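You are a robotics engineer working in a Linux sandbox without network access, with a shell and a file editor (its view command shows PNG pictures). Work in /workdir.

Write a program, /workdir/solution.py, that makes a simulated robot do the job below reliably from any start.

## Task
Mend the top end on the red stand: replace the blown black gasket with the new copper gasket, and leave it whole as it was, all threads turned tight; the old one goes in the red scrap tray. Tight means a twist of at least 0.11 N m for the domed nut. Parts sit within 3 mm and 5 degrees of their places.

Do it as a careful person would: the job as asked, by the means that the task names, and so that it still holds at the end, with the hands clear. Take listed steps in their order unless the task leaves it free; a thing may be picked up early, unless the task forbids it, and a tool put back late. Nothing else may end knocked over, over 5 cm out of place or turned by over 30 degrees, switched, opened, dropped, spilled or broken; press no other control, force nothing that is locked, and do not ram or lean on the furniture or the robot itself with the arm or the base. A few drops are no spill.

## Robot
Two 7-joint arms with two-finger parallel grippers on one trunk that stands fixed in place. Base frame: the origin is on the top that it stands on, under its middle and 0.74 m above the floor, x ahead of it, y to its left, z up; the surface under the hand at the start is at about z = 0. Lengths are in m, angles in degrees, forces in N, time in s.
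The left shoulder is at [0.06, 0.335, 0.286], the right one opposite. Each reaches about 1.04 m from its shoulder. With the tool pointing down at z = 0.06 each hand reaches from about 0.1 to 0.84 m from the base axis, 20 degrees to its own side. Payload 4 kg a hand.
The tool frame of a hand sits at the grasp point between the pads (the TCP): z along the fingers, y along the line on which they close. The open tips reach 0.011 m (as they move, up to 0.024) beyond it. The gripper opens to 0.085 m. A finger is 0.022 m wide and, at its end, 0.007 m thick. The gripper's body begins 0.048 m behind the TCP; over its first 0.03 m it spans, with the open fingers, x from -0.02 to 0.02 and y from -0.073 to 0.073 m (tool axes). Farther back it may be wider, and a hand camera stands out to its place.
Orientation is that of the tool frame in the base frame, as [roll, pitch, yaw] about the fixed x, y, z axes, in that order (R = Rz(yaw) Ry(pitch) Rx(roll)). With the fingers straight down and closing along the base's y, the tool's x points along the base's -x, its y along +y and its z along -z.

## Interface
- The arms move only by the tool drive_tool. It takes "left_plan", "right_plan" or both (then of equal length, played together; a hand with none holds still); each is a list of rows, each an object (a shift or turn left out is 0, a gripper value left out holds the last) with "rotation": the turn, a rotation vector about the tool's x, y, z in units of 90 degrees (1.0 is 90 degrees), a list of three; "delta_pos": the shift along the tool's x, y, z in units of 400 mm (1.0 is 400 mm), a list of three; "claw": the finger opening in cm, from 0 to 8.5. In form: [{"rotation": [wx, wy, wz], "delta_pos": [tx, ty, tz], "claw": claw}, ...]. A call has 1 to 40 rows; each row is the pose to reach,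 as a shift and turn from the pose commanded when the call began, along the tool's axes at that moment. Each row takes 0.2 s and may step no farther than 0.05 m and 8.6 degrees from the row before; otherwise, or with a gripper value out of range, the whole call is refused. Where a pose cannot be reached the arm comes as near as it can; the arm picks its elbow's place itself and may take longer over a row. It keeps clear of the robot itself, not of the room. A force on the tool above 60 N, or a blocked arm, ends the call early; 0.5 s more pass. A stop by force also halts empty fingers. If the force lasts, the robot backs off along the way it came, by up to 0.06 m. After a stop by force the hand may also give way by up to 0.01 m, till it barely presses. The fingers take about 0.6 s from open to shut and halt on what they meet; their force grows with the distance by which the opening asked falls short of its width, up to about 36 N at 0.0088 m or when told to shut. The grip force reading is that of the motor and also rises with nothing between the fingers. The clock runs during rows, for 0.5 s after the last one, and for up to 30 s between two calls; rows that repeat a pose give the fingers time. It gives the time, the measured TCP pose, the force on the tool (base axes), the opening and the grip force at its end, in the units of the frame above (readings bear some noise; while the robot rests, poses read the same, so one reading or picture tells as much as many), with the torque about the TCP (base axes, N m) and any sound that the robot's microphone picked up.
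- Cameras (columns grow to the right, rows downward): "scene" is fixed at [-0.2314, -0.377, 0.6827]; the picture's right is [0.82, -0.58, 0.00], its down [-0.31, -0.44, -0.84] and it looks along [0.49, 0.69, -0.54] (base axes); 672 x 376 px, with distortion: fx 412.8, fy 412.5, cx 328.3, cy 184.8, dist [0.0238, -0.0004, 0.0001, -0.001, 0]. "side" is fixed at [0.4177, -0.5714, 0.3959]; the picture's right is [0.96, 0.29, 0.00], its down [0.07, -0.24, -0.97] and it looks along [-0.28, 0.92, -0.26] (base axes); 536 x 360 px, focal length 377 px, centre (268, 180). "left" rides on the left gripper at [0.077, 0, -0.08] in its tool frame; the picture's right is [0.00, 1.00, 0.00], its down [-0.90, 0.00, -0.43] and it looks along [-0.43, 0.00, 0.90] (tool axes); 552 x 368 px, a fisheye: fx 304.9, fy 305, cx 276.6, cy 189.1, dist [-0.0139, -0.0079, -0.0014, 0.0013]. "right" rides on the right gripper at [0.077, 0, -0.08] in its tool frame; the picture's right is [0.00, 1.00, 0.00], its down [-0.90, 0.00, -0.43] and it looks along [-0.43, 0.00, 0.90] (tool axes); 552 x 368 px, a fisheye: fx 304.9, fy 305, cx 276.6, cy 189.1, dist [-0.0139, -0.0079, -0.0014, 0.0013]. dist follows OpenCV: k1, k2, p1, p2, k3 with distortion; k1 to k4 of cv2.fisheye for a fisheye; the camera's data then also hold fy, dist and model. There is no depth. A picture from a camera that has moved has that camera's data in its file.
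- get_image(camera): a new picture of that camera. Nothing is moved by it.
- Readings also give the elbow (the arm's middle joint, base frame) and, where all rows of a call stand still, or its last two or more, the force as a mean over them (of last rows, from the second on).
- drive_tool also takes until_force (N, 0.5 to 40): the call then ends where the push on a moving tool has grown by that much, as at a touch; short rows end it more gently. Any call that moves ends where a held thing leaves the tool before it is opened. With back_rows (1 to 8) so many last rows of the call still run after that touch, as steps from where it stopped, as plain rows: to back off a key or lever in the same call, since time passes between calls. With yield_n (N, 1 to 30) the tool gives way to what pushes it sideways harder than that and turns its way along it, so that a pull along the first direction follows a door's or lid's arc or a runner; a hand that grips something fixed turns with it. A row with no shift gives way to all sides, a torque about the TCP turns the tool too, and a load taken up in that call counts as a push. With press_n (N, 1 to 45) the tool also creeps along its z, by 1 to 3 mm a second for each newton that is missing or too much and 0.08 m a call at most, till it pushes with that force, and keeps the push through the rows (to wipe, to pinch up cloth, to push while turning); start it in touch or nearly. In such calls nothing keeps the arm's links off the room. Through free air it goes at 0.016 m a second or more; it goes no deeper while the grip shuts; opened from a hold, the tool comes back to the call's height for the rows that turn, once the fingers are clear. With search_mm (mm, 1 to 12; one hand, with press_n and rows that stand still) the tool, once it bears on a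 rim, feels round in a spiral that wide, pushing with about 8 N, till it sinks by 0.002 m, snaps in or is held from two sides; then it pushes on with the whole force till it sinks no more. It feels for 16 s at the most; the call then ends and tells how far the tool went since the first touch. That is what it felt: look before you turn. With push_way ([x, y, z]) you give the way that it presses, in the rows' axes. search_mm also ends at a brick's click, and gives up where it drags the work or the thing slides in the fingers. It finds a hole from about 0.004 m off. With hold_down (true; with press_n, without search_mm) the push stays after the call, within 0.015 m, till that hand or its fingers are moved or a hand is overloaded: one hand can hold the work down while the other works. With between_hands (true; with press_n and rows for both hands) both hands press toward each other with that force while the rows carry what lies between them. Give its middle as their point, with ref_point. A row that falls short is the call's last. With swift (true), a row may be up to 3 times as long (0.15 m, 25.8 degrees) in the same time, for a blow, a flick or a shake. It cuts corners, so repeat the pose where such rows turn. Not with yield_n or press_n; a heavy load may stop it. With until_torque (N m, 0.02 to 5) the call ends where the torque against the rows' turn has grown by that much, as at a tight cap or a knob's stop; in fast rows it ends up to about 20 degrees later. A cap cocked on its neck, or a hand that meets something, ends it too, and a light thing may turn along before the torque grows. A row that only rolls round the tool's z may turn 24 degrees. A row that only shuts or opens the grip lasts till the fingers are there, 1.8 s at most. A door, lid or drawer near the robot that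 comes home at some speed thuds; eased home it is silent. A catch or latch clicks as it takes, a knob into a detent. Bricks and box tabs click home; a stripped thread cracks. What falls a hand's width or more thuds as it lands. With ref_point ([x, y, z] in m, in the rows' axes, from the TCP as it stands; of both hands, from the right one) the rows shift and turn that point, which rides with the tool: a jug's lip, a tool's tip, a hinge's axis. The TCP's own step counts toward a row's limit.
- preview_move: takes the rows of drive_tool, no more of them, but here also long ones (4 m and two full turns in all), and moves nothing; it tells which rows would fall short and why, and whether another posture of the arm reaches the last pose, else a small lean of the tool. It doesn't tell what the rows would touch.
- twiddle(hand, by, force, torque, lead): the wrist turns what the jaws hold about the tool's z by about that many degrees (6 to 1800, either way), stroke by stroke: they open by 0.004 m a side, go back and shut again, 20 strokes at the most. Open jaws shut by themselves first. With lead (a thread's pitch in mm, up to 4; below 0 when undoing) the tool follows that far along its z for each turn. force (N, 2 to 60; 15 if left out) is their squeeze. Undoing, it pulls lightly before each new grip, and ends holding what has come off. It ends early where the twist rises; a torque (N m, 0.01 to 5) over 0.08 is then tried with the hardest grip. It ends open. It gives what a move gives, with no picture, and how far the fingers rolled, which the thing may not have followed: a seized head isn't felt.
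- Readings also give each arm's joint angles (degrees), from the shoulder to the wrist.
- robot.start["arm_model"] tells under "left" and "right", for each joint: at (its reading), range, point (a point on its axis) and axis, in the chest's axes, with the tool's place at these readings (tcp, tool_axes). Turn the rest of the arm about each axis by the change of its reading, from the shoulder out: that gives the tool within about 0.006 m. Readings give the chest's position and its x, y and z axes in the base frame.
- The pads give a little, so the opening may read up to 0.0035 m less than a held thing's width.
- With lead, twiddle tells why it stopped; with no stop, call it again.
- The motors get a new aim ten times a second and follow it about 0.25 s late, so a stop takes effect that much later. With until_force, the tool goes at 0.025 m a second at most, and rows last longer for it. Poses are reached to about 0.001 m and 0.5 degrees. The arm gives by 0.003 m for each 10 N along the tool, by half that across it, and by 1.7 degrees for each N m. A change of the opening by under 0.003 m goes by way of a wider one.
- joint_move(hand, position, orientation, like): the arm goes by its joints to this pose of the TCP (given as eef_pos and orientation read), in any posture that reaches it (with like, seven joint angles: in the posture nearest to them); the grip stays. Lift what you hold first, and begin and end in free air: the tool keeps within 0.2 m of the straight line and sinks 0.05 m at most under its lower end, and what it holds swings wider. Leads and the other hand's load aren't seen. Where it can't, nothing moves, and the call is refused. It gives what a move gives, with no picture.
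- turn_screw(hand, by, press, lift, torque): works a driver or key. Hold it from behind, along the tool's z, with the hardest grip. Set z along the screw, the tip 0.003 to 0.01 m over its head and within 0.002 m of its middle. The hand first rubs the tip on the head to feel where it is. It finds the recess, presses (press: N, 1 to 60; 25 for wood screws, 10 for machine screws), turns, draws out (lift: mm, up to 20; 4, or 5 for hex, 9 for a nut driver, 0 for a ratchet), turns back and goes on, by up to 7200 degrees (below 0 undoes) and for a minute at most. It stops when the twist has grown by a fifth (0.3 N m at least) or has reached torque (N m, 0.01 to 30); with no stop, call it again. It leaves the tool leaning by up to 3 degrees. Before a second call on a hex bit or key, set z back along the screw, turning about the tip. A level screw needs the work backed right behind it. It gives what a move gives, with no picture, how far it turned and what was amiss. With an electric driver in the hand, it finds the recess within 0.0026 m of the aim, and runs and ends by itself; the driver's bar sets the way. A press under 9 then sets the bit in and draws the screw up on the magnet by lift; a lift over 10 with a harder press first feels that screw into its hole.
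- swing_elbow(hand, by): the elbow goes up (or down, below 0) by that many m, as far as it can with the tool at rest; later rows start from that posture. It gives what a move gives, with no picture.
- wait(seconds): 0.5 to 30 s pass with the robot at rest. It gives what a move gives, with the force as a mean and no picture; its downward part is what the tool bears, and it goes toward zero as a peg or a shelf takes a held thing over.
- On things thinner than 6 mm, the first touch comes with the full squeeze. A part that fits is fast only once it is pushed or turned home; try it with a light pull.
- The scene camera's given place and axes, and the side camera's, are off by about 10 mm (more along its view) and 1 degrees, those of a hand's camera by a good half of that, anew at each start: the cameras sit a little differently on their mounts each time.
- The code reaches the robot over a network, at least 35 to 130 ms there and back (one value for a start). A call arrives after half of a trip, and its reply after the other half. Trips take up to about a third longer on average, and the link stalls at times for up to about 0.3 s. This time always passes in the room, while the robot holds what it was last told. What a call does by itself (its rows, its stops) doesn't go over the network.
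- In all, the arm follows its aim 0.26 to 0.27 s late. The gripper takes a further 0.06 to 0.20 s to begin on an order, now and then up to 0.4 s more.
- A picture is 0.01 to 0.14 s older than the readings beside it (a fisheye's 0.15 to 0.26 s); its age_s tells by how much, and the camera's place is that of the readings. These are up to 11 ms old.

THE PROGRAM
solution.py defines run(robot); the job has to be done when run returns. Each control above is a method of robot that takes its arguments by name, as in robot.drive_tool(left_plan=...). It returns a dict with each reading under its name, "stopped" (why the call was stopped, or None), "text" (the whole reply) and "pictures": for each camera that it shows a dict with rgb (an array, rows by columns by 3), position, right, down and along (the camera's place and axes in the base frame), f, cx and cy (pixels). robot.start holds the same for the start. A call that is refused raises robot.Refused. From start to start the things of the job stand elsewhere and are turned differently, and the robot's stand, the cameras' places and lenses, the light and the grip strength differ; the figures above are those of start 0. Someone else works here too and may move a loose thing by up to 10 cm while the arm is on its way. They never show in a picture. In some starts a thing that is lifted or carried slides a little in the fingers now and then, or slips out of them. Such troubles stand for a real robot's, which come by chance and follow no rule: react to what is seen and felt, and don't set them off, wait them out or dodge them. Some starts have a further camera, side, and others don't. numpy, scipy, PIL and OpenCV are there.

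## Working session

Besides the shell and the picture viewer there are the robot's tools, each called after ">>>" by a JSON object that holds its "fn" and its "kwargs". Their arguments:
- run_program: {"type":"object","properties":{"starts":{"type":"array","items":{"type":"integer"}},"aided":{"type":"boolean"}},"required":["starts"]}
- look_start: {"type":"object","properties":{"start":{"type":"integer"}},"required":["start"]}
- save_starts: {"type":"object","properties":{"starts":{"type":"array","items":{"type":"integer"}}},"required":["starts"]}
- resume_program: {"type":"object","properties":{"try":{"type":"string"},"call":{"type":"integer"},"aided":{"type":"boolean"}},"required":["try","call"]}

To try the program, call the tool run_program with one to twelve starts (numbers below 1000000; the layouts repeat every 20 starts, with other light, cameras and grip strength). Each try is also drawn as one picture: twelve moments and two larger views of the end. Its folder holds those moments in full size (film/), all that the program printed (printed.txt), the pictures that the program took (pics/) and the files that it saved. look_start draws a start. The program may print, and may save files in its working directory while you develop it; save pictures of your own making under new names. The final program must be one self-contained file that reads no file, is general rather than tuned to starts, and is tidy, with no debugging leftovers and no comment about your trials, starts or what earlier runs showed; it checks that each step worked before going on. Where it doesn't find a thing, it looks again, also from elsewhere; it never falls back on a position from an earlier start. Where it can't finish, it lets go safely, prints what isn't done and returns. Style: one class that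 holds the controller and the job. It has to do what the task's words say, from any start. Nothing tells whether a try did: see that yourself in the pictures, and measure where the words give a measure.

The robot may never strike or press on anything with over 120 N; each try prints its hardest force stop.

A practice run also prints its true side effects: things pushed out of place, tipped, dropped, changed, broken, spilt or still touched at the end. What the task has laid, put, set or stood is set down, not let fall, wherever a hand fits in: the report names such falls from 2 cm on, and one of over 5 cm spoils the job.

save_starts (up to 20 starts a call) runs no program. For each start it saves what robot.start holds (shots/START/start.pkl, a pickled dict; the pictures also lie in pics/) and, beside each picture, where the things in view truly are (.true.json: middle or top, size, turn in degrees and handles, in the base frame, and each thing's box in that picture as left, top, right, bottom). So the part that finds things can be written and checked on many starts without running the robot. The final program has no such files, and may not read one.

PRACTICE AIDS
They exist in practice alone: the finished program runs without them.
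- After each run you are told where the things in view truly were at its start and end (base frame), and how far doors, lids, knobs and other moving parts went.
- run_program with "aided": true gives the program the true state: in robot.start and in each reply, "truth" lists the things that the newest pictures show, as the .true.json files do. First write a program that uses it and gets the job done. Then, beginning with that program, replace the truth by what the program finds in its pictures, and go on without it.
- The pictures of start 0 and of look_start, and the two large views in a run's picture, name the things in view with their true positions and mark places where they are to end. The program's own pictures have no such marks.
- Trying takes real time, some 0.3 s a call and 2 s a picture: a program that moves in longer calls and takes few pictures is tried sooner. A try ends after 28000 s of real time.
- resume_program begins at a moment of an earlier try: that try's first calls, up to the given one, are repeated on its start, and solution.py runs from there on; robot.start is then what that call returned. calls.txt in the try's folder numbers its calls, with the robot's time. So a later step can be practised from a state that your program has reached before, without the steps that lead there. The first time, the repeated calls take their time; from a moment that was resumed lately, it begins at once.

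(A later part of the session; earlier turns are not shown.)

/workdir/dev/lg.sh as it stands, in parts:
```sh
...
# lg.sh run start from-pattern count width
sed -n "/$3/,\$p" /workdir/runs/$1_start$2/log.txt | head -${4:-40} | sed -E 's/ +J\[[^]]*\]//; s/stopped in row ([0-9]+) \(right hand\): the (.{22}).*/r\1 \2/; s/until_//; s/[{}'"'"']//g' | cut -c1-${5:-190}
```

>>> {"fn": "run_program", "kwargs": {"starts": [100,102,103,105,106,107,108,109,111,112,116,117], "aided": true}}

```text
start 100: the program ran to its end; ended at 1228 s after 509 calls; force stops 0; side effects: none; picture: runs/018_start100/film.png
truly, at the start (base frame, m): new copper gasket middle [0.328, 0.023, 0.021], turned -78.0 degrees; finned cylinder head middle [0.184, 0.208, 0.129], turned -90.0 degrees; camshaft middle [0.185, 0.215, 0.151], turned -90.0 degrees; rocker carrier middle [0.185, 0.205, 0.162], turned -90.0 degrees; domed nut middle [0.161, 0.234, 0.182], turned -90.0 degrees; domed nut middle [0.209, 0.234, 0.182], turned -90.0 degrees; domed nut middle [0.161, 0.176, 0.182], turned -90.0 degrees; domed nut middle [0.209, 0.176, 0.182], turned -90.0 degrees; blown black gasket middle [0.185, 0.195, 0.097], turned -90.0 degrees; scrap tray top [0.172, 0.015, 0.004], turned -90.0 degrees; top end leaflet middle [0.511, 0.147, 0.133], turned -94.0 degrees; wooden gasket rest middle [0.325, 0.038, 0.01], turned -78.0 degrees; steel parts pan middle [0.315, 0.38, 0.008], turned -90.0 degrees; folded grey shorts middle [0.342, 0.711, 0.024], turned 1.0 degrees; ramp plate middle [0.35, -0.15, 0.007], turned -90.0 degrees; folded grey shorts middle [0.356, 0.704, 0.008], turned -1.0 degrees
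truly, at the end (base frame, m): new copper gasket middle [0.185, 0.195, 0.097], turned -90.0 degrees; finned cylinder head middle [0.183, 0.209, 0.129], turned -90.0 degrees; camshaft middle [0.184, 0.215, 0.151], turned -90.0 degrees; rocker carrier middle [0.184, 0.205, 0.162], turned -90.0 degrees; domed nut middle [0.161, 0.234, 0.182], turned -101.0 degrees; domed nut middle [0.209, 0.234, 0.182], turned 132.0 degrees; domed nut middle [0.161, 0.176, 0.182], turned 135.0 degrees; domed nut middle [0.209, 0.176, 0.182], turned 133.0 degrees; blown black gasket middle [0.172, 0.023, 0.005], turned -91.0 degrees; scrap tray top [0.172, 0.015, 0.004], turned -90.0 degrees; red scrap tray middle [0.172, 0.015, 0.012], turned -90.0 degrees; wooden gasket rest middle [0.325, 0.038, 0.01], turned -78.0 degrees; steel parts pan middle [0.315, 0.38, 0.008], turned -90.0 degrees; beige shorts middle [0.038, 0.711, 0.028], its own corners (two of the hem, then the upper outer ends) [[-0.037, 0.703, 0.001], [0.053, 0.804, 0.002], [0.003, 0.761, 0.023], [0.137, 0.75, 0.001]], the middle of its top edge [0.099, 0.765, 0.017], 20% lying open; top end leaflet middle [0.511, 0.147, 0.133], turned -94.0 degrees
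nut 1 is tight: 0.24 N m
nut 2 is tight: 0.21 N m
nut 3 is tight: 0.22 N m
nut 4 is tight: 0.25 N m
The top end is mended.

start 102: the program ran to its end; ended at 1317 s after 581 calls; force stops 0; side effects: none; picture: runs/018_start102/film.png
truly, at the start (base frame, m): new copper gasket middle [0.308, 0.114, 0.021], turned -104.0 degrees; finned cylinder head middle [0.184, 0.209, 0.129], turned -90.0 degrees; camshaft middle [0.185, 0.215, 0.151], turned -90.0 degrees; rocker carrier middle [0.185, 0.205, 0.162], turned -90.0 degrees; domed nut middle [0.161, 0.234, 0.182], turned -90.0 degrees; domed nut middle [0.209, 0.234, 0.182], turned -90.0 degrees; domed nut middle [0.161, 0.176, 0.182], turned -90.0 degrees; domed nut middle [0.209, 0.176, 0.182], turned -90.0 degrees; blown black gasket middle [0.185, 0.195, 0.097], turned -90.0 degrees; scrap tray top [0.172, 0.015, 0.004], turned -90.0 degrees; top end leaflet middle [0.502, 0.215, 0.133], turned -95.0 degrees; wooden gasket rest middle [0.312, 0.129, 0.01], turned -104.0 degrees; steel parts pan middle [0.315, 0.38, 0.008], turned -90.0 degrees; red scrap tray middle [0.172, 0.015, 0.012], turned -90.0 degrees; ramp plate middle [0.35, -0.15, 0.007], turned -90.0 degrees; black starter ratchet middle [0.25, -0.15, 0.005], turned -90.0 degrees
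truly, at the end (base frame, m): new copper gasket middle [0.184, 0.194, 0.097], turned -90.0 degrees; finned cylinder head middle [0.184, 0.209, 0.129], turned -90.0 degrees; camshaft middle [0.185, 0.216, 0.151], turned -90.0 degrees; rocker carrier middle [0.184, 0.205, 0.162], turned -90.0 degrees; domed nut middle [0.161, 0.234, 0.182], turned -99.0 degrees; domed nut middle [0.209, 0.234, 0.182], turned -110.0 degrees; domed nut middle [0.161, 0.176, 0.182], turned 118.0 degrees; domed nut middle [0.209, 0.176, 0.182], turned 131.0 degrees; blown black gasket middle [0.172, 0.023, 0.005], turned -90.0 degrees; scrap tray top [0.172, 0.015, 0.004], turned -90.0 degrees; wooden gasket rest middle [0.312, 0.129, 0.01], turned -104.0 degrees; red scrap tray middle [0.172, 0.015, 0.012], turned -90.0 degrees; steel parts pan middle [0.315, 0.38, 0.008], turned -90.0 degrees; beige shorts middle [0.037, 0.711, 0.028], its own corners (two of the hem, then the upper outer ends) [[-0.037, 0.703, 0.001], [0.053, 0.804, 0.002], [0.003, 0.761, 0.023], [0.137, 0.75, 0.001]], the middle of its top edge [0.099, 0.765, 0.017], 20% lying open; top end leaflet middle [0.502, 0.215, 0.133], turned -95.0 degrees
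nut 1 is tight: 0.23 N m
nut 2 is tight: 0.21 N m
nut 3 is tight: 0.29 N m
nut 4 is tight: 0.27 N m
The top end is mended.

start 103: the program ran to its end; ended at 485 s after 163 calls; force stops 0; side effects: none; picture: runs/018_start103/film.png
truly, at the start (base frame, m): new copper gasket middle [0.423, 0.019, 0.021], turned -80.0 degrees; finned cylinder head middle [0.284, 0.109, 0.129], turned -90.0 degrees; camshaft middle [0.285, 0.115, 0.151], turned -90.0 degrees; rocker carrier middle [0.285, 0.105, 0.162], turned -90.0 degrees; domed nut middle [0.261, 0.134, 0.182], turned -90.0 degrees; domed nut middle [0.309, 0.134, 0.182], turned -90.0 degrees; domed nut middle [0.261, 0.076, 0.182], turned -90.0 degrees; domed nut middle [0.309, 0.076, 0.182], turned -90.0 degrees; blown black gasket middle [0.285, 0.095, 0.097], turned -90.0 degrees; scrap tray top [0.272, -0.085, 0.004], turned -90.0 degrees; red scrap tray middle [0.272, -0.085, 0.012], turned -90.0 degrees; wooden gasket rest middle [0.421, 0.034, 0.01], turned -80.0 degrees; top end leaflet middle [0.61, 0.065, 0.133], turned -86.0 degrees; long steel sleeve middle [0.275, -0.255, 0.02], turned -90.0 degrees; steel parts pan middle [0.415, 0.28, 0.008], turned -90.0 degrees; black starter ratchet middle [0.35, -0.25, 0.005], turned -90.0 degrees
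truly, at the end (base frame, m): new copper gasket middle [0.423, 0.019, 0.021], turned -80.0 degrees; finned cylinder head middle [0.284, 0.109, 0.129], turned -90.0 degrees; camshaft middle [0.285, 0.115, 0.151], turned -90.0 degrees; rocker carrier middle [0.285, 0.105, 0.162], turned -90.0 degrees; domed nut middle [0.288, 0.23, 0.009], turned 3.0 degrees; domed nut middle [0.352, 0.16, 0.007], turned -163.0 degrees; domed nut middle [0.261, 0.076, 0.182], turned -90.0 degrees; domed nut middle [0.398, 0.129, 0.009], turned -60.0 degrees; blown black gasket middle [0.285, 0.095, 0.097], turned -90.0 degrees; scrap tray top [0.272, -0.085, 0.004], turned -90.0 degrees; beige shorts middle [0.137, 0.611, 0.028], its own corners (two of the hem, then the upper outer ends) [[0.063, 0.603, 0.001], [0.153, 0.704, 0.002], [0.103, 0.661, 0.023], [0.237, 0.65, 0.001]], the middle of its top edge [0.199, 0.665, 0.017], 20% lying open; steel parts pan middle [0.415, 0.28, 0.008], turned -90.0 degrees
Stopped: nut 3 is nowhere to be seen. Not done: take off the nuts, lift off the head, put the old gasket in the scrap tray, lay the new gasket, put the head back, screw on the nuts, check that the nuts are tight, inspect the work.

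start 105: the program ran to its end; ended at 1096 s after 530 calls; force stops 0; side effects: none; picture: runs/018_start105/film.png
truly, at the start (base frame, m): new copper gasket middle [0.326, 0.077, 0.021], turned -89.0 degrees; finned cylinder head middle [0.184, 0.209, 0.129], turned -90.0 degrees; camshaft middle [0.185, 0.215, 0.151], turned -90.0 degrees; rocker carrier middle [0.185, 0.205, 0.162], turned -90.0 degrees; domed nut middle [0.161, 0.234, 0.182], turned -90.0 degrees; domed nut middle [0.209, 0.234, 0.182], turned -90.0 degrees; domed nut middle [0.161, 0.176, 0.182], turned -90.0 degrees; domed nut middle [0.209, 0.176, 0.182], turned -90.0 degrees; blown black gasket middle [0.185, 0.195, 0.097], turned -90.0 degrees; scrap tray top [0.172, 0.015, 0.004], turned -90.0 degrees; wooden gasket rest middle [0.325, 0.092, 0.01], turned -89.0 degrees; top end leaflet middle [0.513, 0.25, 0.133], turned -86.0 degrees; red scrap tray middle [0.172, 0.015, 0.012], turned -90.0 degrees; steel parts pan middle [0.315, 0.38, 0.008], turned -90.0 degrees; ramp plate middle [0.35, -0.15, 0.007], turned -90.0 degrees; black starter ratchet middle [0.25, -0.15, 0.005], turned -90.0 degrees
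truly, at the end (base frame, m): new copper gasket middle [0.186, 0.195, 0.097], turned -90.0 degrees; finned cylinder head middle [0.184, 0.209, 0.129], turned -90.0 degrees; camshaft middle [0.185, 0.215, 0.151], turned -90.0 degrees; rocker carrier middle [0.184, 0.205, 0.162], turned -90.0 degrees; domed nut middle [0.161, 0.234, 0.182], turned -90.0 degrees; domed nut middle [0.1, 0.131, 0.009], turned 90.0 degrees; domed nut middle [-0.021, 0.206, 0.009], turned 134.0 degrees; domed nut middle [0.209, 0.176, 0.182], turned 141.0 degrees; blown black gasket middle [0.163, 0.025, 0.005], turned -101.0 degrees; scrap tray top [0.172, 0.015, 0.004], turned -90.0 degrees; red scrap tray middle [0.172, 0.015, 0.012], turned -90.0 degrees; long steel sleeve middle [0.175, -0.155, 0.02], turned -90.0 degrees; black starter ratchet middle [0.25, -0.15, 0.005], turned -90.0 degrees; wooden gasket rest middle [0.325, 0.092, 0.01], turned -89.0 degrees; ramp plate middle [0.35, -0.15, 0.007], turned -90.0 degrees; finned sheave middle [0.19, -0.26, 0.013], turned -90.0 degrees
Stopped: nut 3 does not go onto its stud. Not done: screw on the nuts, check that the nuts are tight, inspect the work.

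start 106: the program ran to its end; ended at 1290 s after 553 calls; force stops 0; side effects: none; picture: runs/018_start106/film.png
truly, at the start (base frame, m): new copper gasket middle [0.318, 0.024, 0.021], turned -97.0 degrees; finned cylinder head middle [0.184, 0.158, 0.129], turned -90.0 degrees; camshaft middle [0.185, 0.165, 0.151], turned -90.0 degrees; rocker carrier middle [0.185, 0.155, 0.162], turned -90.0 degrees; domed nut middle [0.161, 0.184, 0.182], turned -90.0 degrees; domed nut middle [0.209, 0.184, 0.182], turned -90.0 degrees; domed nut middle [0.161, 0.126, 0.182], turned -90.0 degrees; domed nut middle [0.209, 0.126, 0.182], turned -90.0 degrees; blown black gasket middle [0.185, 0.145, 0.097], turned -90.0 degrees; scrap tray top [0.172, -0.035, 0.004], turned -90.0 degrees; top end leaflet middle [0.496, 0.204, 0.133], turned -94.0 degrees; wooden gasket rest middle [0.32, 0.04, 0.01], turned -97.0 degrees; steel parts pan middle [0.315, 0.33, 0.008], turned -90.0 degrees; folded grey shorts middle [0.342, 0.661, 0.024], turned 1.0 degrees; red scrap tray middle [0.172, -0.035, 0.012], turned -90.0 degrees
truly, at the end (base frame, m): new copper gasket middle [0.184, 0.145, 0.097], turned -90.0 degrees; finned cylinder head middle [0.185, 0.158, 0.129], turned -90.0 degrees; camshaft middle [0.186, 0.164, 0.151], turned -90.0 degrees; rocker carrier middle [0.184, 0.154, 0.162], turned -90.0 degrees; domed nut middle [0.161, 0.184, 0.182], turned 136.0 degrees; domed nut middle [0.209, 0.184, 0.182], turned 56.0 degrees; domed nut middle [0.161, 0.126, 0.182], turned 132.0 degrees; domed nut middle [0.209, 0.126, 0.182], turned 129.0 degrees; blown black gasket middle [0.172, -0.043, 0.005], turned 90.0 degrees; scrap tray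 top [0.172, -0.035, 0.004], turned -90.0 degrees; red scrap tray middle [0.172, -0.035, 0.012], turned -90.0 degrees; wooden gasket rest middle [0.32, 0.04, 0.01], turned -97.0 degrees; steel parts pan middle [0.315, 0.33, 0.008], turned -90.0 degrees; beige shorts middle [0.038, 0.661, 0.028], its own corners (two of the hem, then the upper outer ends) [[-0.037, 0.653, 0.001], [0.053, 0.754, 0.002], [0.003, 0.711, 0.023], [0.137, 0.7, 0.001]], the middle of its top edge [0.099, 0.715, 0.017], 20% lying open; top end leaflet middle [0.496, 0.204, 0.133], turned -94.0 degrees
nut 1 is tight: 0.27 N m
nut 2 is tight: 0.26 N m
nut 3 is tight: 0.32 N m
nut 4 is tight: 0.26 N m
The top end is mended.

start 107: the program ran to its end; ended at 1077 s after 521 calls; force stops 0; side effects: none; picture: runs/018_start107/film.png
truly, at the start (base frame, m): new copper gasket middle [0.412, 0.085, 0.021], turned -90.0 degrees; finned cylinder head middle [0.284, 0.208, 0.129], turned -90.0 degrees; camshaft middle [0.285, 0.215, 0.151], turned -90.0 degrees; rocker carrier middle [0.285, 0.205, 0.162], turned -90.0 degrees; domed nut middle [0.261, 0.234, 0.182], turned -90.0 degrees; domed nut middle [0.309, 0.234, 0.182], turned -90.0 degrees; domed nut middle [0.261, 0.176, 0.182], turned -90.0 degrees; domed nut middle [0.309, 0.176, 0.182], turned -90.0 degrees; blown black gasket middle [0.285, 0.195, 0.097], turned -90.0 degrees; scrap tray top [0.272, 0.015, 0.004], turned -90.0 degrees; wooden gasket rest middle [0.412, 0.1, 0.01], turned -90.0 degrees; red scrap tray middle [0.272, 0.015, 0.012], turned -90.0 degrees; top end leaflet middle [0.585, 0.192, 0.133], turned -91.0 degrees; long steel sleeve middle [0.275, -0.155, 0.02], turned -90.0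 degrees; black starter ratchet middle [0.35, -0.15, 0.005], turned -90.0 degrees
truly, at the end (base frame, m): new copper gasket middle [0.284, 0.195, 0.097], turned -90.0 degrees; finned cylinder head middle [0.284, 0.209, 0.129], turned -90.0 degrees; camshaft middle [0.285, 0.215, 0.151], turned -90.0 degrees; rocker carrier middle [0.284, 0.206, 0.162], turned -90.0 degrees; domed nut middle [0.261, 0.234, 0.182], turned 135.0 degrees; domed nut middle [0.262, 0.308, 0.009], turned -17.0 degrees; domed nut middle [0.166, 0.096, 0.009], turned -75.0 degrees; domed nut middle [0.309, 0.176, 0.182], turned 127.0 degrees; blown black gasket middle [0.273, 0.024, 0.005], turned -90.0 degrees; scrap tray top [0.272, 0.015, 0.004], turned -90.0 degrees; steel parts pan middle [0.415, 0.38, 0.008], turned -90.0 degrees; wooden gasket rest middle [0.412, 0.1, 0.01], turned -90.0 degrees; top end leaflet middle [0.585, 0.192, 0.133], turned -91.0 degrees; red scrap tray middle [0.272, 0.015, 0.012], turned -90.0 degrees; beige shorts middle [0.138, 0.711, 0.028], its own corners (two of the hem, then the upper outer ends) [[0.063, 0.703, 0.001], [0.153, 0.804, 0.002], [0.103, 0.761, 0.023], [0.237, 0.75, 0.001]], the middle of its top edge [0.199, 0.765, 0.017], 20% lying open
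Stopped: nut 3 does not go onto its stud. Not done: screw on the nuts, check that the nuts are tight, inspect the work.

start 108: the program ran to its end; ended at 557 s after 201 calls; force stops 0; side effects: none; picture: runs/018_start108/film.png
truly, at the start (base frame, m): new copper gasket middle [0.315, 0.127, 0.021], turned -95.0 degrees; finned cylinder head middle [0.184, 0.259, 0.129], turned -90.0 degrees; camshaft middle [0.185, 0.265, 0.151], turned -90.0 degrees; rocker carrier middle [0.185, 0.255, 0.162], turned -90.0 degrees; domed nut middle [0.161, 0.284, 0.182], turned -90.0 degrees; domed nut middle [0.209, 0.284, 0.182], turned -90.0 degrees; domed nut middle [0.161, 0.226, 0.182], turned -90.0 degrees; domed nut middle [0.209, 0.226, 0.182], turned -90.0 degrees; blown black gasket middle [0.185, 0.245, 0.097], turned -90.0 degrees; scrap tray top [0.172, 0.065, 0.004], turned -90.0 degrees; wooden gasket rest middle [0.317, 0.142, 0.01], turned -95.0 degrees; top end leaflet middle [0.498, 0.257, 0.133], turned -89.0 degrees; ramp plate middle [0.35, -0.1, 0.007], turned -90.0 degrees; steel parts pan middle [0.315, 0.43, 0.008], turned -90.0 degrees; black starter ratchet middle [0.25, -0.1, 0.005], turned -90.0 degrees; red scrap tray middle [0.172, 0.065, 0.012], turned -90.0 degrees
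truly, at the end (base frame, m): new copper gasket middle [0.315, 0.127, 0.021], turned -95.0 degrees; finned cylinder head middle [0.184, 0.259, 0.129], turned -90.0 degrees; camshaft middle [0.185, 0.265, 0.151], turned -90.0 degrees; rocker carrier middle [0.185, 0.255, 0.162], turned -90.0 degrees; domed nut middle [0.023, 0.18, 0.009], turned 75.0 degrees; domed nut middle [-0.024, 0.209, 0.009], turned 135.0 degrees; domed nut middle [0.161, 0.226, 0.182], turned -90.0 degrees; domed nut middle [0.072, 0.186, 0.009], turned -105.0 degrees; blown black gasket middle [0.185, 0.245, 0.097], turned -90.0 degrees; scrap tray top [0.172, 0.065, 0.004], turned -90.0 degrees; beige shorts middle [0.037, 0.761, 0.028], its own corners (two of the hem, then the upper outer ends) [[-0.037, 0.753, 0.001], [0.053, 0.854, 0.002], [0.003, 0.811, 0.023], [0.137, 0.8, 0.001]], the middle of its top edge [0.099, 0.815, 0.017], 20% lying open
Stopped: nut 3 is nowhere to be seen. Not done: take off the nuts, lift off the head, put the old gasket in the scrap tray, lay the new gasket, put the head back, screw on the nuts, check that the nuts are tight, inspect the work.

start 109: the program ran to its end; ended at 1225 s after 493 calls; force stops 0; side effects: none; picture: runs/018_start109/film.png
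truly, at the start (base frame, m): new copper gasket middle [0.429, 0.062, 0.021], turned -99.0 degrees; finned cylinder head middle [0.284, 0.109, 0.129], turned -90.0 degrees; camshaft middle [0.285, 0.115, 0.151], turned -90.0 degrees; rocker carrier middle [0.285, 0.105, 0.162], turned -90.0 degrees; domed nut middle [0.261, 0.134, 0.182], turned -90.0 degrees; domed nut middle [0.309, 0.134, 0.182], turned -90.0 degrees; domed nut middle [0.261, 0.076, 0.182], turned -90.0 degrees; domed nut middle [0.309, 0.076, 0.182], turned -90.0 degrees; blown black gasket middle [0.285, 0.095, 0.097], turned -90.0 degrees; scrap tray top [0.272, -0.085, 0.004], turned -90.0 degrees; steel parts pan middle [0.415, 0.28, 0.008], turned -90.0 degrees; top end leaflet middle [0.618, 0.146, 0.133], turned -90.0 degrees; wooden gasket rest middle [0.431, 0.078, 0.01], turned -99.0 degrees; ramp plate middle [0.45, -0.25, 0.007], turned -90.0 degrees; red scrap tray middle [0.272, -0.085, 0.012], turned -90.0 degrees; black starter ratchet middle [0.35, -0.25, 0.005], turned -90.0 degrees
truly, at the end (base frame, m): new copper gasket middle [0.284, 0.095, 0.097], turned -90.0 degrees; finned cylinder head middle [0.284, 0.109, 0.129], turned -90.0 degrees; camshaft middle [0.285, 0.116, 0.151], turned -90.0 degrees; rocker carrier middle [0.285, 0.106, 0.162], turned -90.0 degrees; domed nut middle [0.261, 0.134, 0.182], turned 125.0 degrees; domed nut middle [0.309, 0.134, 0.182], turned 117.0 degrees; domed nut middle [0.261, 0.076, 0.182], turned 123.0 degrees; domed nut middle [0.309, 0.076, 0.182], turned 117.0 degrees; blown black gasket middle [0.272, -0.076, 0.005], turned -90.0 degrees; scrap tray top [0.272, -0.085, 0.004], turned -90.0 degrees; wooden gasket rest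 middle [0.431, 0.078, 0.01], turned -99.0 degrees; red scrap tray middle [0.272, -0.085, 0.012], turned -90.0 degrees; steel parts pan middle [0.415, 0.28, 0.008], turned -90.0 degrees; beige shorts middle [0.137, 0.611, 0.028], its own corners (two of the hem, then the upper outer ends) [[0.063, 0.603, 0.001], [0.153, 0.704, 0.002], [0.103, 0.661, 0.023], [0.237, 0.65, 0.001]], the middle of its top edge [0.199, 0.665, 0.017], 20% lying open; top end leaflet middle [0.618, 0.146, 0.133], turned -90.0 degrees
nut 1 is tight: 0.30 N m
nut 2 is tight: 0.28 N m
nut 3 is tight: 0.24 N m
nut 4 is tight: 0.22 N m
The top end is mended.

start 111: the program ran to its end; ended at 1179 s after 470 calls; force stops 0; side effects: none; picture: runs/018_start111/film.png
truly, at the start (base frame, m): new copper gasket middle [0.415, -0.05, 0.021], turned -100.0 degrees; finned cylinder head middle [0.284, 0.159, 0.129], turned -90.0 degrees; camshaft middle [0.285, 0.165, 0.151], turned -90.0 degrees; rocker carrier middle [0.285, 0.155, 0.162], turned -90.0 degrees; domed nut middle [0.261, 0.184, 0.182], turned -90.0 degrees; domed nut middle [0.309, 0.184, 0.182], turned -90.0 degrees; domed nut middle [0.261, 0.126, 0.182], turned -90.0 degrees; domed nut middle [0.309, 0.126, 0.182], turned -90.0 degrees; blown black gasket middle [0.285, 0.145, 0.097], turned -90.0 degrees; scrap tray top [0.272, -0.035, 0.004], turned -90.0 degrees; top end leaflet middle [0.587, 0.115, 0.133], turned -90.0 degrees; wooden gasket rest middle [0.418, -0.035, 0.01], turned -100.0 degrees; ramp plate middle [0.45, -0.2, 0.007], turned -90.0 degrees; black starter ratchet middle [0.35, -0.2, 0.005], turned -90.0 degrees; red scrap tray middle [0.272, -0.035, 0.012], turned -90.0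 degrees
truly, at the end (base frame, m): new copper gasket middle [0.284, 0.144, 0.097], turned -90.0 degrees; finned cylinder head middle [0.285, 0.159, 0.129], turned -90.0 degrees; camshaft middle [0.286, 0.165, 0.151], turned -90.0 degrees; rocker carrier middle [0.285, 0.156, 0.162], turned -90.0 degrees; domed nut middle [0.261, 0.184, 0.182], turned 128.0 degrees; domed nut middle [0.309, 0.184, 0.182], turned 122.0 degrees; domed nut middle [0.261, 0.126, 0.182], turned 124.0 degrees; domed nut middle [0.309, 0.126, 0.182], turned 118.0 degrees; blown black gasket middle [0.273, -0.025, 0.005], turned -90.0 degrees; scrap tray top [0.272, -0.035, 0.004], turned -90.0 degrees; red scrap tray middle [0.272, -0.035, 0.012], turned -90.0 degrees; steel parts pan middle [0.415, 0.33, 0.008], turned -90.0 degrees; wooden gasket rest middle [0.418, -0.035, 0.01], turned -100.0 degrees; top end leaflet middle [0.587, 0.115, 0.133], turned -90.0 degrees; beige shorts middle [0.137, 0.661, 0.028], its own corners (two of the hem, then the upper outer ends) [[0.063, 0.653, 0.001], [0.153, 0.754, 0.002], [0.103, 0.711, 0.023], [0.237, 0.7, 0.001]], the middle of its top edge [0.199, 0.715, 0.017], 20% lying open
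nut 1 is tight: 0.23 N m
nut 2 is tight: 0.24 N m
nut 3 is tight: 0.22 N m
nut 4 is tight: 0.23 N m
The top end is mended.

start 112: the program ran to its end; ended at 1205 s after 508 calls; force stops 0; side effects: none; picture: runs/018_start112/film.png
truly, at the start (base frame, m): new copper gasket middle [0.32, -0.058, 0.021], turned -105.0 degrees; finned cylinder head middle [0.184, 0.108, 0.129], turned -90.0 degrees; camshaft middle [0.185, 0.115, 0.151], turned -90.0 degrees; rocker carrier middle [0.185, 0.105, 0.162], turned -90.0 degrees; domed nut middle [0.161, 0.134, 0.182], turned -90.0 degrees; domed nut middle [0.209, 0.134, 0.182], turned -90.0 degrees; domed nut middle [0.161, 0.076, 0.182], turned -90.0 degrees; domed nut middle [0.209, 0.076, 0.182], turned -90.0 degrees; blown black gasket middle [0.185, 0.095, 0.097], turned -90.0 degrees; scrap tray top [0.172, -0.085, 0.004], turned -90.0 degrees; top end leaflet middle [0.515, 0.119, 0.133], turned -89.0 degrees; steel parts pan middle [0.315, 0.28, 0.008], turned -90.0 degrees; folded grey shorts middle [0.342, 0.611, 0.024], turned 1.0 degrees; wooden gasket rest middle [0.324, -0.043, 0.01], turned -105.0 degrees
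truly, at the end (base frame, m): new copper gasket middle [0.185, 0.095, 0.097], turned -90.0 degrees; finned cylinder head middle [0.184, 0.109, 0.129], turned -91.0 degrees; camshaft middle [0.185, 0.116, 0.151], turned -91.0 degrees; rocker carrier middle [0.184, 0.105, 0.162], turned -90.0 degrees; domed nut middle [0.161, 0.134, 0.182], turned 120.0 degrees; domed nut middle [0.209, 0.134, 0.182], turned 128.0 degrees; domed nut middle [0.161, 0.076, 0.182], turned 111.0 degrees; domed nut middle [0.209, 0.076, 0.182], turned 128.0 degrees; blown black gasket middle [0.171, -0.092, 0.005], turned 89.0 degrees; scrap tray top [0.172, -0.085, 0.004], turned -90.0 degrees; red scrap tray middle [0.172, -0.085, 0.012], turned -90.0 degrees; wooden gasket rest middle [0.324, -0.043, 0.01], turned -105.0 degrees; steel parts pan middle [0.315, 0.28, 0.008], turned -90.0 degrees; beige shorts middle [0.038, 0.611, 0.028], its own corners (two of the hem, then the upper outer ends) [[-0.037, 0.603, 0.001], [0.053, 0.704, 0.002], [0.003, 0.661, 0.023], [0.137, 0.65, 0.001]], the middle of its top edge [0.099, 0.665, 0.017], 20% lying open; top end leaflet middle [0.515, 0.119, 0.133], turned -89.0 degrees
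nut 1 is tight: 0.23 N m
nut 2 is tight: 0.21 N m
nut 3 is tight: 0.24 N m
nut 4 is tight: 0.22 N m
The top end is mended.

start 116: the program ran to its end; ended at 1207 s after 490 calls; force stops 0; side effects: none; picture: runs/018_start116/film.png
truly, at the start (base frame, m): new copper gasket middle [0.346, 0.028, 0.021], turned -92.0 degrees; finned cylinder head middle [0.234, 0.208, 0.129], turned -90.0 degrees; camshaft middle [0.235, 0.215, 0.151], turned -90.0 degrees; rocker carrier middle [0.235, 0.205, 0.162], turned -90.0 degrees; domed nut middle [0.211, 0.234, 0.182], turned -90.0 degrees; domed nut middle [0.259, 0.234, 0.182], turned -90.0 degrees; domed nut middle [0.211, 0.176, 0.182], turned -90.0 degrees; domed nut middle [0.259, 0.176, 0.182], turned -90.0 degrees; blown black gasket middle [0.235, 0.195, 0.097], turned -90.0 degrees; scrap tray top [0.222, 0.015, 0.004], turned -90.0 degrees; top end leaflet middle [0.529, 0.251, 0.133], turned -91.0 degrees; wooden gasket rest middle [0.347, 0.043, 0.01], turned -92.0 degrees; ramp plate middle [0.4, -0.15, 0.007], turned -90.0 degrees; red scrap tray middle [0.222, 0.015, 0.012], turned -90.0 degrees; black starter ratchet middle [0.3, -0.15, 0.005], turned -90.0 degrees
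truly, at the end (base frame, m): new copper gasket middle [0.235, 0.195, 0.097], turned -90.0 degrees; finned cylinder head middle [0.234, 0.208, 0.129], turned -90.0 degrees; camshaft middle [0.235, 0.214, 0.151], turned -90.0 degrees; rocker carrier middle [0.234, 0.204, 0.162], turned -90.0 degrees; domed nut middle [0.211, 0.234, 0.182], turned 114.0 degrees; domed nut middle [0.259, 0.234, 0.182], turned 104.0 degrees; domed nut middle [0.211, 0.176, 0.182], turned 113.0 degrees; domed nut middle [0.259, 0.176, 0.182], turned 124.0 degrees; blown black gasket middle [0.223, 0.024, 0.005], turned -90.0 degrees; scrap tray top [0.222, 0.015, 0.004], turned -90.0 degrees; red scrap tray middle [0.222, 0.015, 0.012], turned -90.0 degrees; wooden gasket rest middle [0.347, 0.043, 0.01], turned -92.0 degrees; steel parts pan middle [0.365, 0.38, 0.008], turned -90.0 degrees; top end leaflet middle [0.529, 0.251, 0.133], turned -91.0 degrees; beige shorts middle [0.088, 0.711, 0.028], its own corners (two of the hem, then the upper outer ends) [[0.013, 0.703, 0.001], [0.103, 0.804, 0.002], [0.053, 0.761, 0.023], [0.187, 0.75, 0.001]], the middle of its top edge [0.149, 0.765, 0.017], 20% lying open
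nut 1 is tight: 0.29 N m
nut 2 is tight: 0.27 N m
nut 3 is tight: 0.27 N m
nut 4 is tight: 0.25 N m
The top end is mended.

start 117: the program ran to its end; ended at 663 s after 265 calls; force stops 0; side effects: none; picture: runs/018_start117/film.png
truly, at the start (base frame, m): new copper gasket middle [0.306, -0.109, 0.021], turned -101.0 degrees; finned cylinder head middle [0.184, 0.109, 0.129], turned -90.0 degrees; camshaft middle [0.185, 0.115, 0.151], turned -90.0 degrees; rocker carrier middle [0.185, 0.105, 0.162], turned -90.0 degrees; domed nut middle [0.161, 0.134, 0.182], turned -90.0 degrees; domed nut middle [0.209, 0.134, 0.182], turned -90.0 degrees; domed nut middle [0.161, 0.076, 0.182], turned -90.0 degrees; domed nut middle [0.209, 0.076, 0.182], turned -90.0 degrees; blown black gasket middle [0.185, 0.095, 0.097], turned -90.0 degrees; scrap tray top [0.172, -0.085, 0.004], turned -90.0 degrees; top end leaflet middle [0.496, 0.034, 0.133], turned -87.0 degrees; wooden gasket rest middle [0.309, -0.094, 0.01], turned -101.0 degrees; steel parts pan middle [0.315, 0.28, 0.008], turned -90.0 degrees
truly, at the end (base frame, m): new copper gasket middle [0.184, 0.095, 0.097], turned -90.0 degrees; finned cylinder head middle [0.185, 0.109, 0.129], turned -90.0 degrees; camshaft middle [0.185, 0.115, 0.151], turned -90.0 degrees; rocker carrier middle [0.186, 0.106, 0.162], turned -90.0 degrees; domed nut middle [0.183, 0.226, 0.009], turned 0.0 degrees; domed nut middle [0.281, 0.009, 0.009], turned -45.0 degrees; domed nut middle [0.034, 0.171, 0.009], turned 89.0 degrees; domed nut middle [0.074, 0.14, 0.009], turned 105.0 degrees; blown black gasket middle [0.171, -0.092, 0.005], turned 89.0 degrees; scrap tray top [0.172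, -0.085, 0.004], turned -90.0 degrees; red scrap tray middle [0.172, -0.085, 0.012], turned -90.0 degrees; steel parts pan middle [0.315, 0.28, 0.008], turned -90.0 degrees; wooden gasket rest middle [0.309, -0.094, 0.01], turned -101.0 degrees; top end leaflet middle [0.496, 0.034, 0.133], turned -87.0 degrees; beige shorts middle [0.037, 0.611, 0.028], its own corners (two of the hem, then the upper outer ends) [[-0.037, 0.603, 0.001], [0.053, 0.704, 0.002], [0.003, 0.661, 0.023], [0.137, 0.65, 0.001]], the middle of its top edge [0.099, 0.665, 0.017], 20% lying open
Stopped: there is no way for the arm. Not done: screw on the nuts, check that the nuts are tight, inspect the work.
```

```bash
cd /workdir; cat > dev/sh.sh <<'E'
#!/bin/bash
# sh.sh run start first-call last-call [width]
awk -v a=$3 -v b=$4 '/^#/{n=substr($1,2)+0} n>=a && n<=b' /workdir/runs/$1_start$2/log.txt | sed -E 's/ +J\[[^]]*\]//; s/stopped in row ([0-9]+) \(right hand\): the (.{22}).*/r\1 \2/; s/until_//; s/[{}'"'"']//g' | cut -c1-${5:-180}
E
chmod +x dev/sh.sh; echo 103; dev/sh.sh 018 103 118 165 | grep -v preview; echo 108;  dev/sh.sh 018 108 168 201 | cut -c1-200
```

```text
103
#120 409.9 travel<look_from n40 [221.2,199.6,299.1] h-136.6 F[0.3,0.6,-0.6] M[-0.01,-0.03,0.0] o85.0 g0.1
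#121 411.3 travel<look_from n4 [211.2,203.1,298.7] h-120.5 F[-0.7,0.3,0.2] M[-0.03,-0.01,-0.03] o85.0 g0.1
   PIC 10 look_around.look_from
  = domes([227.2,229.2,0.0] 0.250) -> . 
#125 422.4 travel<find_nut n35 [426.4,108.7,78.2] h44.9 F[-0.4,-0.2,-0.3] M[0.0,0.0,-0.01] o30.5 g0.0
#126 423.2 settle<travel n1 [425.2,110.0,80.7] h44.9 F[-0.2,0.1,-0.3] M[-0.02,0.01,-0.05] o30.5 g0.1
#127 424.1 settle<travel n1 [426.3,109.9,79.1] h45.4 F[0.7,0.4,0.4] M[0.03,0.04,0.02] o30.5 g0.0
   PIC 11 park_nut.find_nut
  = domes([426.2,109.7,0.0] 0.012) -> () 
#131 430.4 travel<look_from n26 [201.3,243.5,301.6] h149.7 F[0.4,1.0,-0.3] M[-0.02,0.01,0.0] o85.4 g0.1
   PIC 12 look_around.look_from
  = domes([227.2,229.2,0.0] 0.250) -> . 
#135 440.2 travel<find_nut n31 [382.4,136.8,80.6] h-14.7 F[1.1,-0.7,0.4] M[0.04,-0.01,0.03] o29.8 g0.1
#136 441.1 settle<travel n1 [383.6,137.1,80.1] h-14.7 F[-0.2,0.1,-0.4] M[0.02,-0.05,0.01] o29.8 g0.1
   PIC 13 park_nut.find_nut
  = domes([383.2,136.7,0.0] 0.012) -> () 
#140 445.5 travel<look_from n17 [254.9,213.7,300.7] h-30.5 F[0.3,0.5,0.5] M[-0.02,0.03,0.02] o85.1 g0.1
   PIC 14 look_around.look_from
  = domes([227.2,229.2,0.0] 0.250) -> . 
#146 457.3 travel<look_from n40 [212.7,202.8,400.7] h-120.3 F[-1.1,0.3,-0.5] M[-0.02,-0.01,-0.02] o85.1 g0.1
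#147 458.1 travel<look_from n1 [212.7,202.5,401.0] h-120.4 F[-0.5,-0.4,0.5] M[-0.04,-0.02,-0.01] o85.1 g0.0
   PIC 15 look_around.look_from
  = domes([227.2,229.2,0.0] 0.250) -> . 
#151 464.4 travel<look_from n15 [202.3,244.7,399.7] h149.8 F[-0.5,0.9,0.6] M[-0.01,0.01,0.01] o85.1 g0.1
   PIC 16 look_around.look_from
  = domes([227.2,229.2,0.0] 0.250) -> . 
#155 474.6 travel<find_nut n31 [387.3,137.6,79.8] h-14.9 F[0.5,0.0,0.7] M[-0.02,-0.01,0.01] o30.4 g0.0
   PIC 17 park_nut.find_nut
  = domes([386.7,137.7,0.0] 0.012) -> () 
#159 479.6 travel<look_from n20 [254.6,214.5,400.7] h-30.6 F[0.2,-0.7,-0.8] M[0.0,-0.02,0.04] o84.9 g0.1
   PIC 18 look_around.look_from
  = domes([227.2,229.2,0.0] 0.250) -> . 
  = find_nut RAISED RuntimeError(nut 3 is nowhere to be seen)
  = park_nut RAISED RuntimeError(nut 3 is nowhere to be seen)
#161 483.1 grip<release n2 [254.8,214.4,400.7] h-30.6 F[0.0,-0.2,0.1] M[0.0,0.0,0.0] o79.8 g0.1
#162 484.0 put_down<give_up n5 [254.4,213.6,418.7] h-30.6 F[0.2,0.4,-0.2] M[-0.01,0.02,0.03] o79.8 g0.0
  = put_down() -> None 
#163 484.8 give_up n1 [254.3,213.5,418.7] h-30.6 F[-1.4,0.0,0.4] M[-0.04,0.04,0.02] o79.8 g0.1
108
#169 506.9 travel<look_from n40 [-16.0,183.2,299.1] h-58.7 F[0.1,-0.3,-0.3] M[0.01,0.03,-0.01] o85.3 g0.0
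#170 508.1 travel<look_from n3 [-16.3,180.8,299.6] h-75.0 F[-0.2,0.1,-0.8] M[-0.02,-0.01,0.0] o85.3 g0.1
   PIC 12 look_around.look_from
  = domes([-23.7,209.6,0.0] 0.250) -> ([129.3,197.1,0.0] [137.8,199.1,0.0] [108.3,96.6,0.0] [137.8,318.1,0.0]) 
#174 516.4 travel<look_from n26 [-31.5,239.2,299.8] h104.9 F[-0.2,-0.2,-1.3] M[-0.02,0.02,0.01] o85.3 g0.0
   PIC 13 look_around.look_from
  = domes([-23.7,209.6,0.0] 0.250) -> . 
#178 524.1 travel<find_nut n21 [118.4,141.3,79.5] h-180.0 F[-0.5,0.2,-0.2] M[0.0,-0.03,0.01] o30.5 g0.0
#179 524.9 settle<travel n1 [118.5,141.1,79.5] h-180.0 F[-0.5,0.4,1.6] M[-0.05,-0.02,0.0] o30.5 g0.0
   PIC 14 park_nut.find_nut
  = domes([118.3,140.6,0.0] 0.012) -> () 
#183 529.9 travel<look_from n21 [-52.9,202.3,399.4] h-165.1 F[0.2,0.5,0.3] M[-0.02,-0.01,0.01] o84.8 g0.0
   PIC 15 look_around.look_from
  = domes([-23.7,209.6,0.0] 0.250) -> . 
#187 537.5 travel<look_from n26 [4.8,218.0,400.5] h15.0 F[-0.4,0.0,0.9] M[0.0,0.01,-0.01] o84.8 g0.0
   PIC 16 look_around.look_from
  = domes([-23.7,209.6,0.0] 0.250) -> ([139.8,198.1,0.0] [22.8,24.1,0.0]) 
#191 543.0 travel<look_from n15 [-16.1,181.1,399.8] h-74.9 F[-0.5,0.6,-0.3] M[0.0,-0.02,-0.01] o84.8 g0.0
   PIC 17 look_around.look_from
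  = domes([-23.7,209.6,0.0] 0.250) -> ([138.8,198.6,0.0] [108.8,96.6,0.0] [-92.7,7.1,0.0]) 
      preview 18 row 11, 12, 13, 14, 15, 16, 17, 18 (row 11: the arm would meet the other arm; short by 0.007 m and 23.0 degree
      preview 18 row 11, 12, 13, 14, 15, 16, 17, 18 (row 11: the arm would meet the other arm; short by 0.007 m and 23.0 degree
#197 551.1 travel<look_from n22 [-33.3,236.7,399.3] h105.0 F[0.1,0.1,-0.2] M[-0.03,-0.03,-0.01] o84.8 g0.1
   PIC 18 look_around.look_from
  = domes([-23.7,209.6,0.0] 0.250) -> ([138.3,198.1,0.0] [108.8,96.6,0.0] [6.8,16.6,0.0] [108.3,34.1,0.0]) 
  = find_nut RAISED RuntimeError(nut 3 is nowhere to be seen)
  = park_nut RAISED RuntimeError(nut 3 is nowhere to be seen)
#199 554.0 grip<release n2 [-33.4,236.6,399.3] h105.0 F[0.2,1.0,0.4] M[0.01,0.04,0.01] o80.2 g0.0
#200 556.6 put_down<give_up n5 [-32.6,233.7,438.7] h105.1 F[0.2,0.6,-0.6] M[0.01,0.01,0.02] o80.2 g0.0
  = put_down() -> None 
#201 557.3 give_up n1 [-32.6,233.7,438.4] h105.1 F[-0.2,0.7,0.1] M[0.02,-0.02,0.02] o80.2 g0.1
```

```bash
cd /workdir; echo 117; tail -n 16 runs/018_start117/log.txt | cut -c1-260; for s in 105 107; do echo $s; grep -n "= fetch_nut\|= start_nut\|= run_down\|= find_nut\|= park_nut" runs/018_start$s/log.txt | cut -c1-170 | tail -n 26; done
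```

```text
117
   PIC 31 lower_onto_studs.see_held
  = see_held() -> True [184.6,105.1,97.4]/[-0.3,0.0,-0.3] rel [-3.1,-0.7,59.5]/[179.0,0.0,90.3]
#254 655.3 grip<release n2 [185.3,107.5,156.9] h90.0 F[-0.1,-0.1,-0.4] M[0.0,0.04,-0.06] o80.1 g0.0    J[33.5,51.9,-74.7,97.1,-127.4,-73.0,150.3]
  = lower_onto_studs([184.2,104.3,97.0]/[0.0,0.0,-0.2] 0.065 8) -> True 
#257 657.3 travel<approach n6 [184.8,108.1,242.5] h90.0 F[0.3,0.1,-0.4] M[0.0,0.0,0.0] o78.2 g0.1    J[32.8,46.3,-79.9,88.3,-134.0,-83.8,155.5]
#258 658.1 settle<travel n1 [184.8,107.3,242.2] h89.5 F[-0.5,0.6,0.1] M[0.01,0.01,-0.04] o78.2 g0.1    J[33.0,46.5,-79.7,87.9,-134.4,-84.1,155.2]
   PIC 32 put_on_head.approach
  = spot(head [184.6,105.1,97.4] 0.030) -> [184.8,105.6,97.9]/[0.0,0.0,-0.3] 
  = approach(head) -> ([184.8,105.6,97.9]/[0.0,0.0,-0.3] ([184.8,107.6,157.4] 89.735 0)) 
      preview 18 row 11, 12, 13, 14, 15, 16, 17, 18 (row 11: joint 6, 7 at its end (1 is at the shoulder); short by 0.019 m and
      preview 30 row 17, 18, 19, 20, 21, 22, 23, 24, 25, 26, 27, 28, 29, 30 (row 17: joint 6, 7 at its end (1 is at the shoulde
  = fetch_nut RAISED RuntimeError('there is no way for the arm')
#263 660.2 grip<release n2 [184.8,107.3,241.3] h89.5 F[-0.3,-0.3,-0.8] M[0.03,0.02,0.03] o80.8 g0.0    J[32.8,46.3,-79.7,88.5,-134.1,-83.5,154.9]
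#264 661.8 put_down<give_up n5 [184.7,106.8,291.3] h89.5 F[0.5,-0.3,-0.3] M[0.0,-0.04,-0.02] o80.8 g0.0    J[32.9,43.4,-82.0,82.3,-136.9,-90.0,157.7]
  = put_down() -> None 
#265 663.0 give_up n3 [184.8,106.9,299.4] h89.5 F[-0.2,-0.5,0.9] M[-0.03,0.06,-0.01] o80.8 g0.1    J[33.0,43.0,-82.3,81.3,-137.2,-91.0,158.1]
105
51:  = park_nut(nut 1) -> None stud=[210.1,177.0,0.0] low=-76.489 high=223.511 place=[75.3,166.7,0.0] heading=180.000 gleam=[1.0,0.0,0.0]
91:  = park_nut(nut 2) -> None stud=[161.9,234.8,0.0] low=-67.644 high=112.356 place=[219.8,331.5,0.0] heading=105.000 gleam=[1.5,3.0,0.0]
125:  = park_nut(nut 3) -> None stud=[209.9,235.0,0.0] low=-74.857 high=225.143 place=[27.8,175.5,0.0] heading=150.000 gleam=[1.5,0.5,0.0]
158:  = park_nut(nut 4) -> None stud=[162.1,176.8,0.0] low=-71.386 high=228.614 place=[-20.3,206.3,0.0] heading=195.000 gleam=[1.0,0.0,0.0]
291:  = fetch_nut(nut 1) -> True stud=[210.1,177.0,0.0] low=-76.489 high=223.511 place=[75.3,166.7,0.0] heading=180.000 gleam=[1.0,0.0,0.0]
300:  = start_nut(nut 1) -> True 
319:  = run_down(nut 1) -> 2163.109 
339:  = fetch_nut(nut 2) -> True stud=[161.9,234.8,0.0] low=-67.644 high=112.356 place=[221.8,333.0,0.0] heading=105.000 gleam=None
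348:  = start_nut(nut 2) -> True 
375:  = run_down(nut 2) -> 2158.451 
401:  = fetch_nut(nut 3) -> False stud=[209.9,235.0,0.0] low=-74.857 high=225.143 place=[27.8,175.5,0.0] heading=150.000 gleam=[1.5,0.5,0.0]
418:  = find_nut(nut 3) -> None stud=[209.9,235.0,0.0] low=-74.857 high=225.143 place=[175.8,4.5,0.0] heading=-105.000 gleam=None
419:  = fetch_nut(nut 3) -> False stud=[209.9,235.0,0.0] low=-74.857 high=225.143 place=[175.8,4.5,0.0] heading=-105.000 gleam=None
434:  = fetch_nut(nut 3) -> False stud=[209.9,235.0,0.0] low=-74.857 high=225.143 place=[176.3,4.5,0.0] heading=-105.000 gleam=None
448:  = find_nut(nut 3) -> None stud=[209.9,235.0,0.0] low=-74.857 high=225.143 place=[160.3,0.5,0.0] heading=-90.000 gleam=None
449:  = fetch_nut(nut 3) -> False stud=[209.9,235.0,0.0] low=-74.857 high=225.143 place=[160.3,0.5,0.0] heading=-90.000 gleam=None
463:  = fetch_nut(nut 3) -> False stud=[209.9,235.0,0.0] low=-74.857 high=225.143 place=[159.8,1.0,0.0] heading=-90.000 gleam=None
475:  = fetch_nut(nut 3) -> False stud=[209.9,235.0,0.0] low=-74.857 high=225.143 place=[164.3,4.5,0.0] heading=-90.000 gleam=None
490:  = fetch_nut(nut 3) -> False stud=[209.9,235.0,0.0] low=-74.857 high=225.143 place=[164.8,4.5,0.0] heading=-90.000 gleam=None
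503:  = fetch_nut(nut 3) -> False stud=[209.9,235.0,0.0] low=-74.857 high=225.143 place=[168.8,6.0,0.0] heading=-90.000 gleam=None
519:  = fetch_nut(nut 3) -> False stud=[209.9,235.0,0.0] low=-74.857 high=225.143 place=[160.8,2.0,0.0] heading=-90.000 gleam=None
535:  = fetch_nut(nut 3) -> False stud=[209.9,235.0,0.0] low=-74.857 high=225.143 place=[164.3,5.0,0.0] heading=-90.000 gleam=None
107
52:  = park_nut(nut 1) -> None stud=[309.9,175.4,0.0] low=-86.314 high=213.686 place=[396.4,205.1,0.0] heading=-15.000 gleam=[2.0,-1.0,0.0]
102:  = park_nut(nut 2) -> None stud=[261.7,233.2,0.0] low=-79.702 high=220.298 place=[398.7,262.0,0.0] heading=-45.000 gleam=[2.0,-1.5,0.0]
151:  = park_nut(nut 3) -> None stud=[309.7,233.4,0.0] low=-83.901 high=216.099 place=[249.7,328.3,0.0] heading=60.000 gleam=[2.5,-0.5,0.0]
186:  = park_nut(nut 4) -> None stud=[261.9,175.2,0.0] low=-81.788 high=218.212 place=[166.7,95.3,0.0] heading=-15.000 gleam=[1.5,-1.5,0.0]
319:  = fetch_nut(nut 1) -> True stud=[309.9,175.4,0.0] low=-86.314 high=213.686 place=[396.4,205.1,0.0] heading=-15.000 gleam=[2.0,-1.0,0.0]
326:  = start_nut(nut 1) -> True 
345:  = run_down(nut 1) -> 2162.086 
364:  = fetch_nut(nut 2) -> True stud=[261.7,233.2,0.0] low=-79.702 high=220.298 place=[398.7,262.0,0.0] heading=-45.000 gleam=[2.0,-1.5,0.0]
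373:  = start_nut(nut 2) -> True 
392:  = run_down(nut 2) -> 2159.698 
412:  = fetch_nut(nut 3) -> True stud=[309.7,233.4,0.0] low=-83.901 high=216.099 place=[249.7,328.3,0.0] heading=60.000 gleam=[2.5,-0.5,0.0]
415:  = start_nut(nut 3) -> False 
423:  = find_nut(nut 3) -> None stud=[309.7,233.4,0.0] low=-83.901 high=216.099 place=[264.2,307.9,0.0] heading=60.000 gleam=None
424:  = park_nut(nut 3) -> None stud=[309.7,233.4,0.0] low=-83.901 high=216.099 place=[264.2,307.9,0.0] heading=60.000 gleam=None
436:  = fetch_nut(nut 3) -> False stud=[309.7,233.4,0.0] low=-83.901 high=216.099 place=[264.2,307.4,0.0] heading=60.000 gleam=None
449:  = fetch_nut(nut 3) -> False stud=[309.7,233.4,0.0] low=-83.901 high=216.099 place=[264.2,307.4,0.0] heading=60.000 gleam=None
462:  = fetch_nut(nut 3) -> False stud=[309.7,233.4,0.0] low=-83.901 high=216.099 place=[264.2,307.4,0.0] heading=60.000 gleam=None
474:  = fetch_nut(nut 3) -> False stud=[309.7,233.4,0.0] low=-83.901 high=216.099 place=[264.7,307.9,0.0] heading=60.000 gleam=None
487:  = fetch_nut(nut 3) -> False stud=[309.7,233.4,0.0] low=-83.901 high=216.099 place=[265.2,307.9,0.0] heading=60.000 gleam=None
499:  = fetch_nut(nut 3) -> False stud=[309.7,233.4,0.0] low=-83.901 high=216.099 place=[264.2,307.9,0.0] heading=60.000 gleam=None
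512:  = fetch_nut(nut 3) -> False stud=[309.7,233.4,0.0] low=-83.901 high=216.099 place=[264.7,307.4,0.0] heading=60.000 gleam=None
524:  = fetch_nut(nut 3) -> False stud=[309.7,233.4,0.0] low=-83.901 high=216.099 place=[264.2,307.4,0.0] heading=60.000 gleam=None
537:  = fetch_nut(nut 3) -> False stud=[309.7,233.4,0.0] low=-83.901 high=216.099 place=[264.2,307.9,0.0] heading=60.000 gleam=None
```

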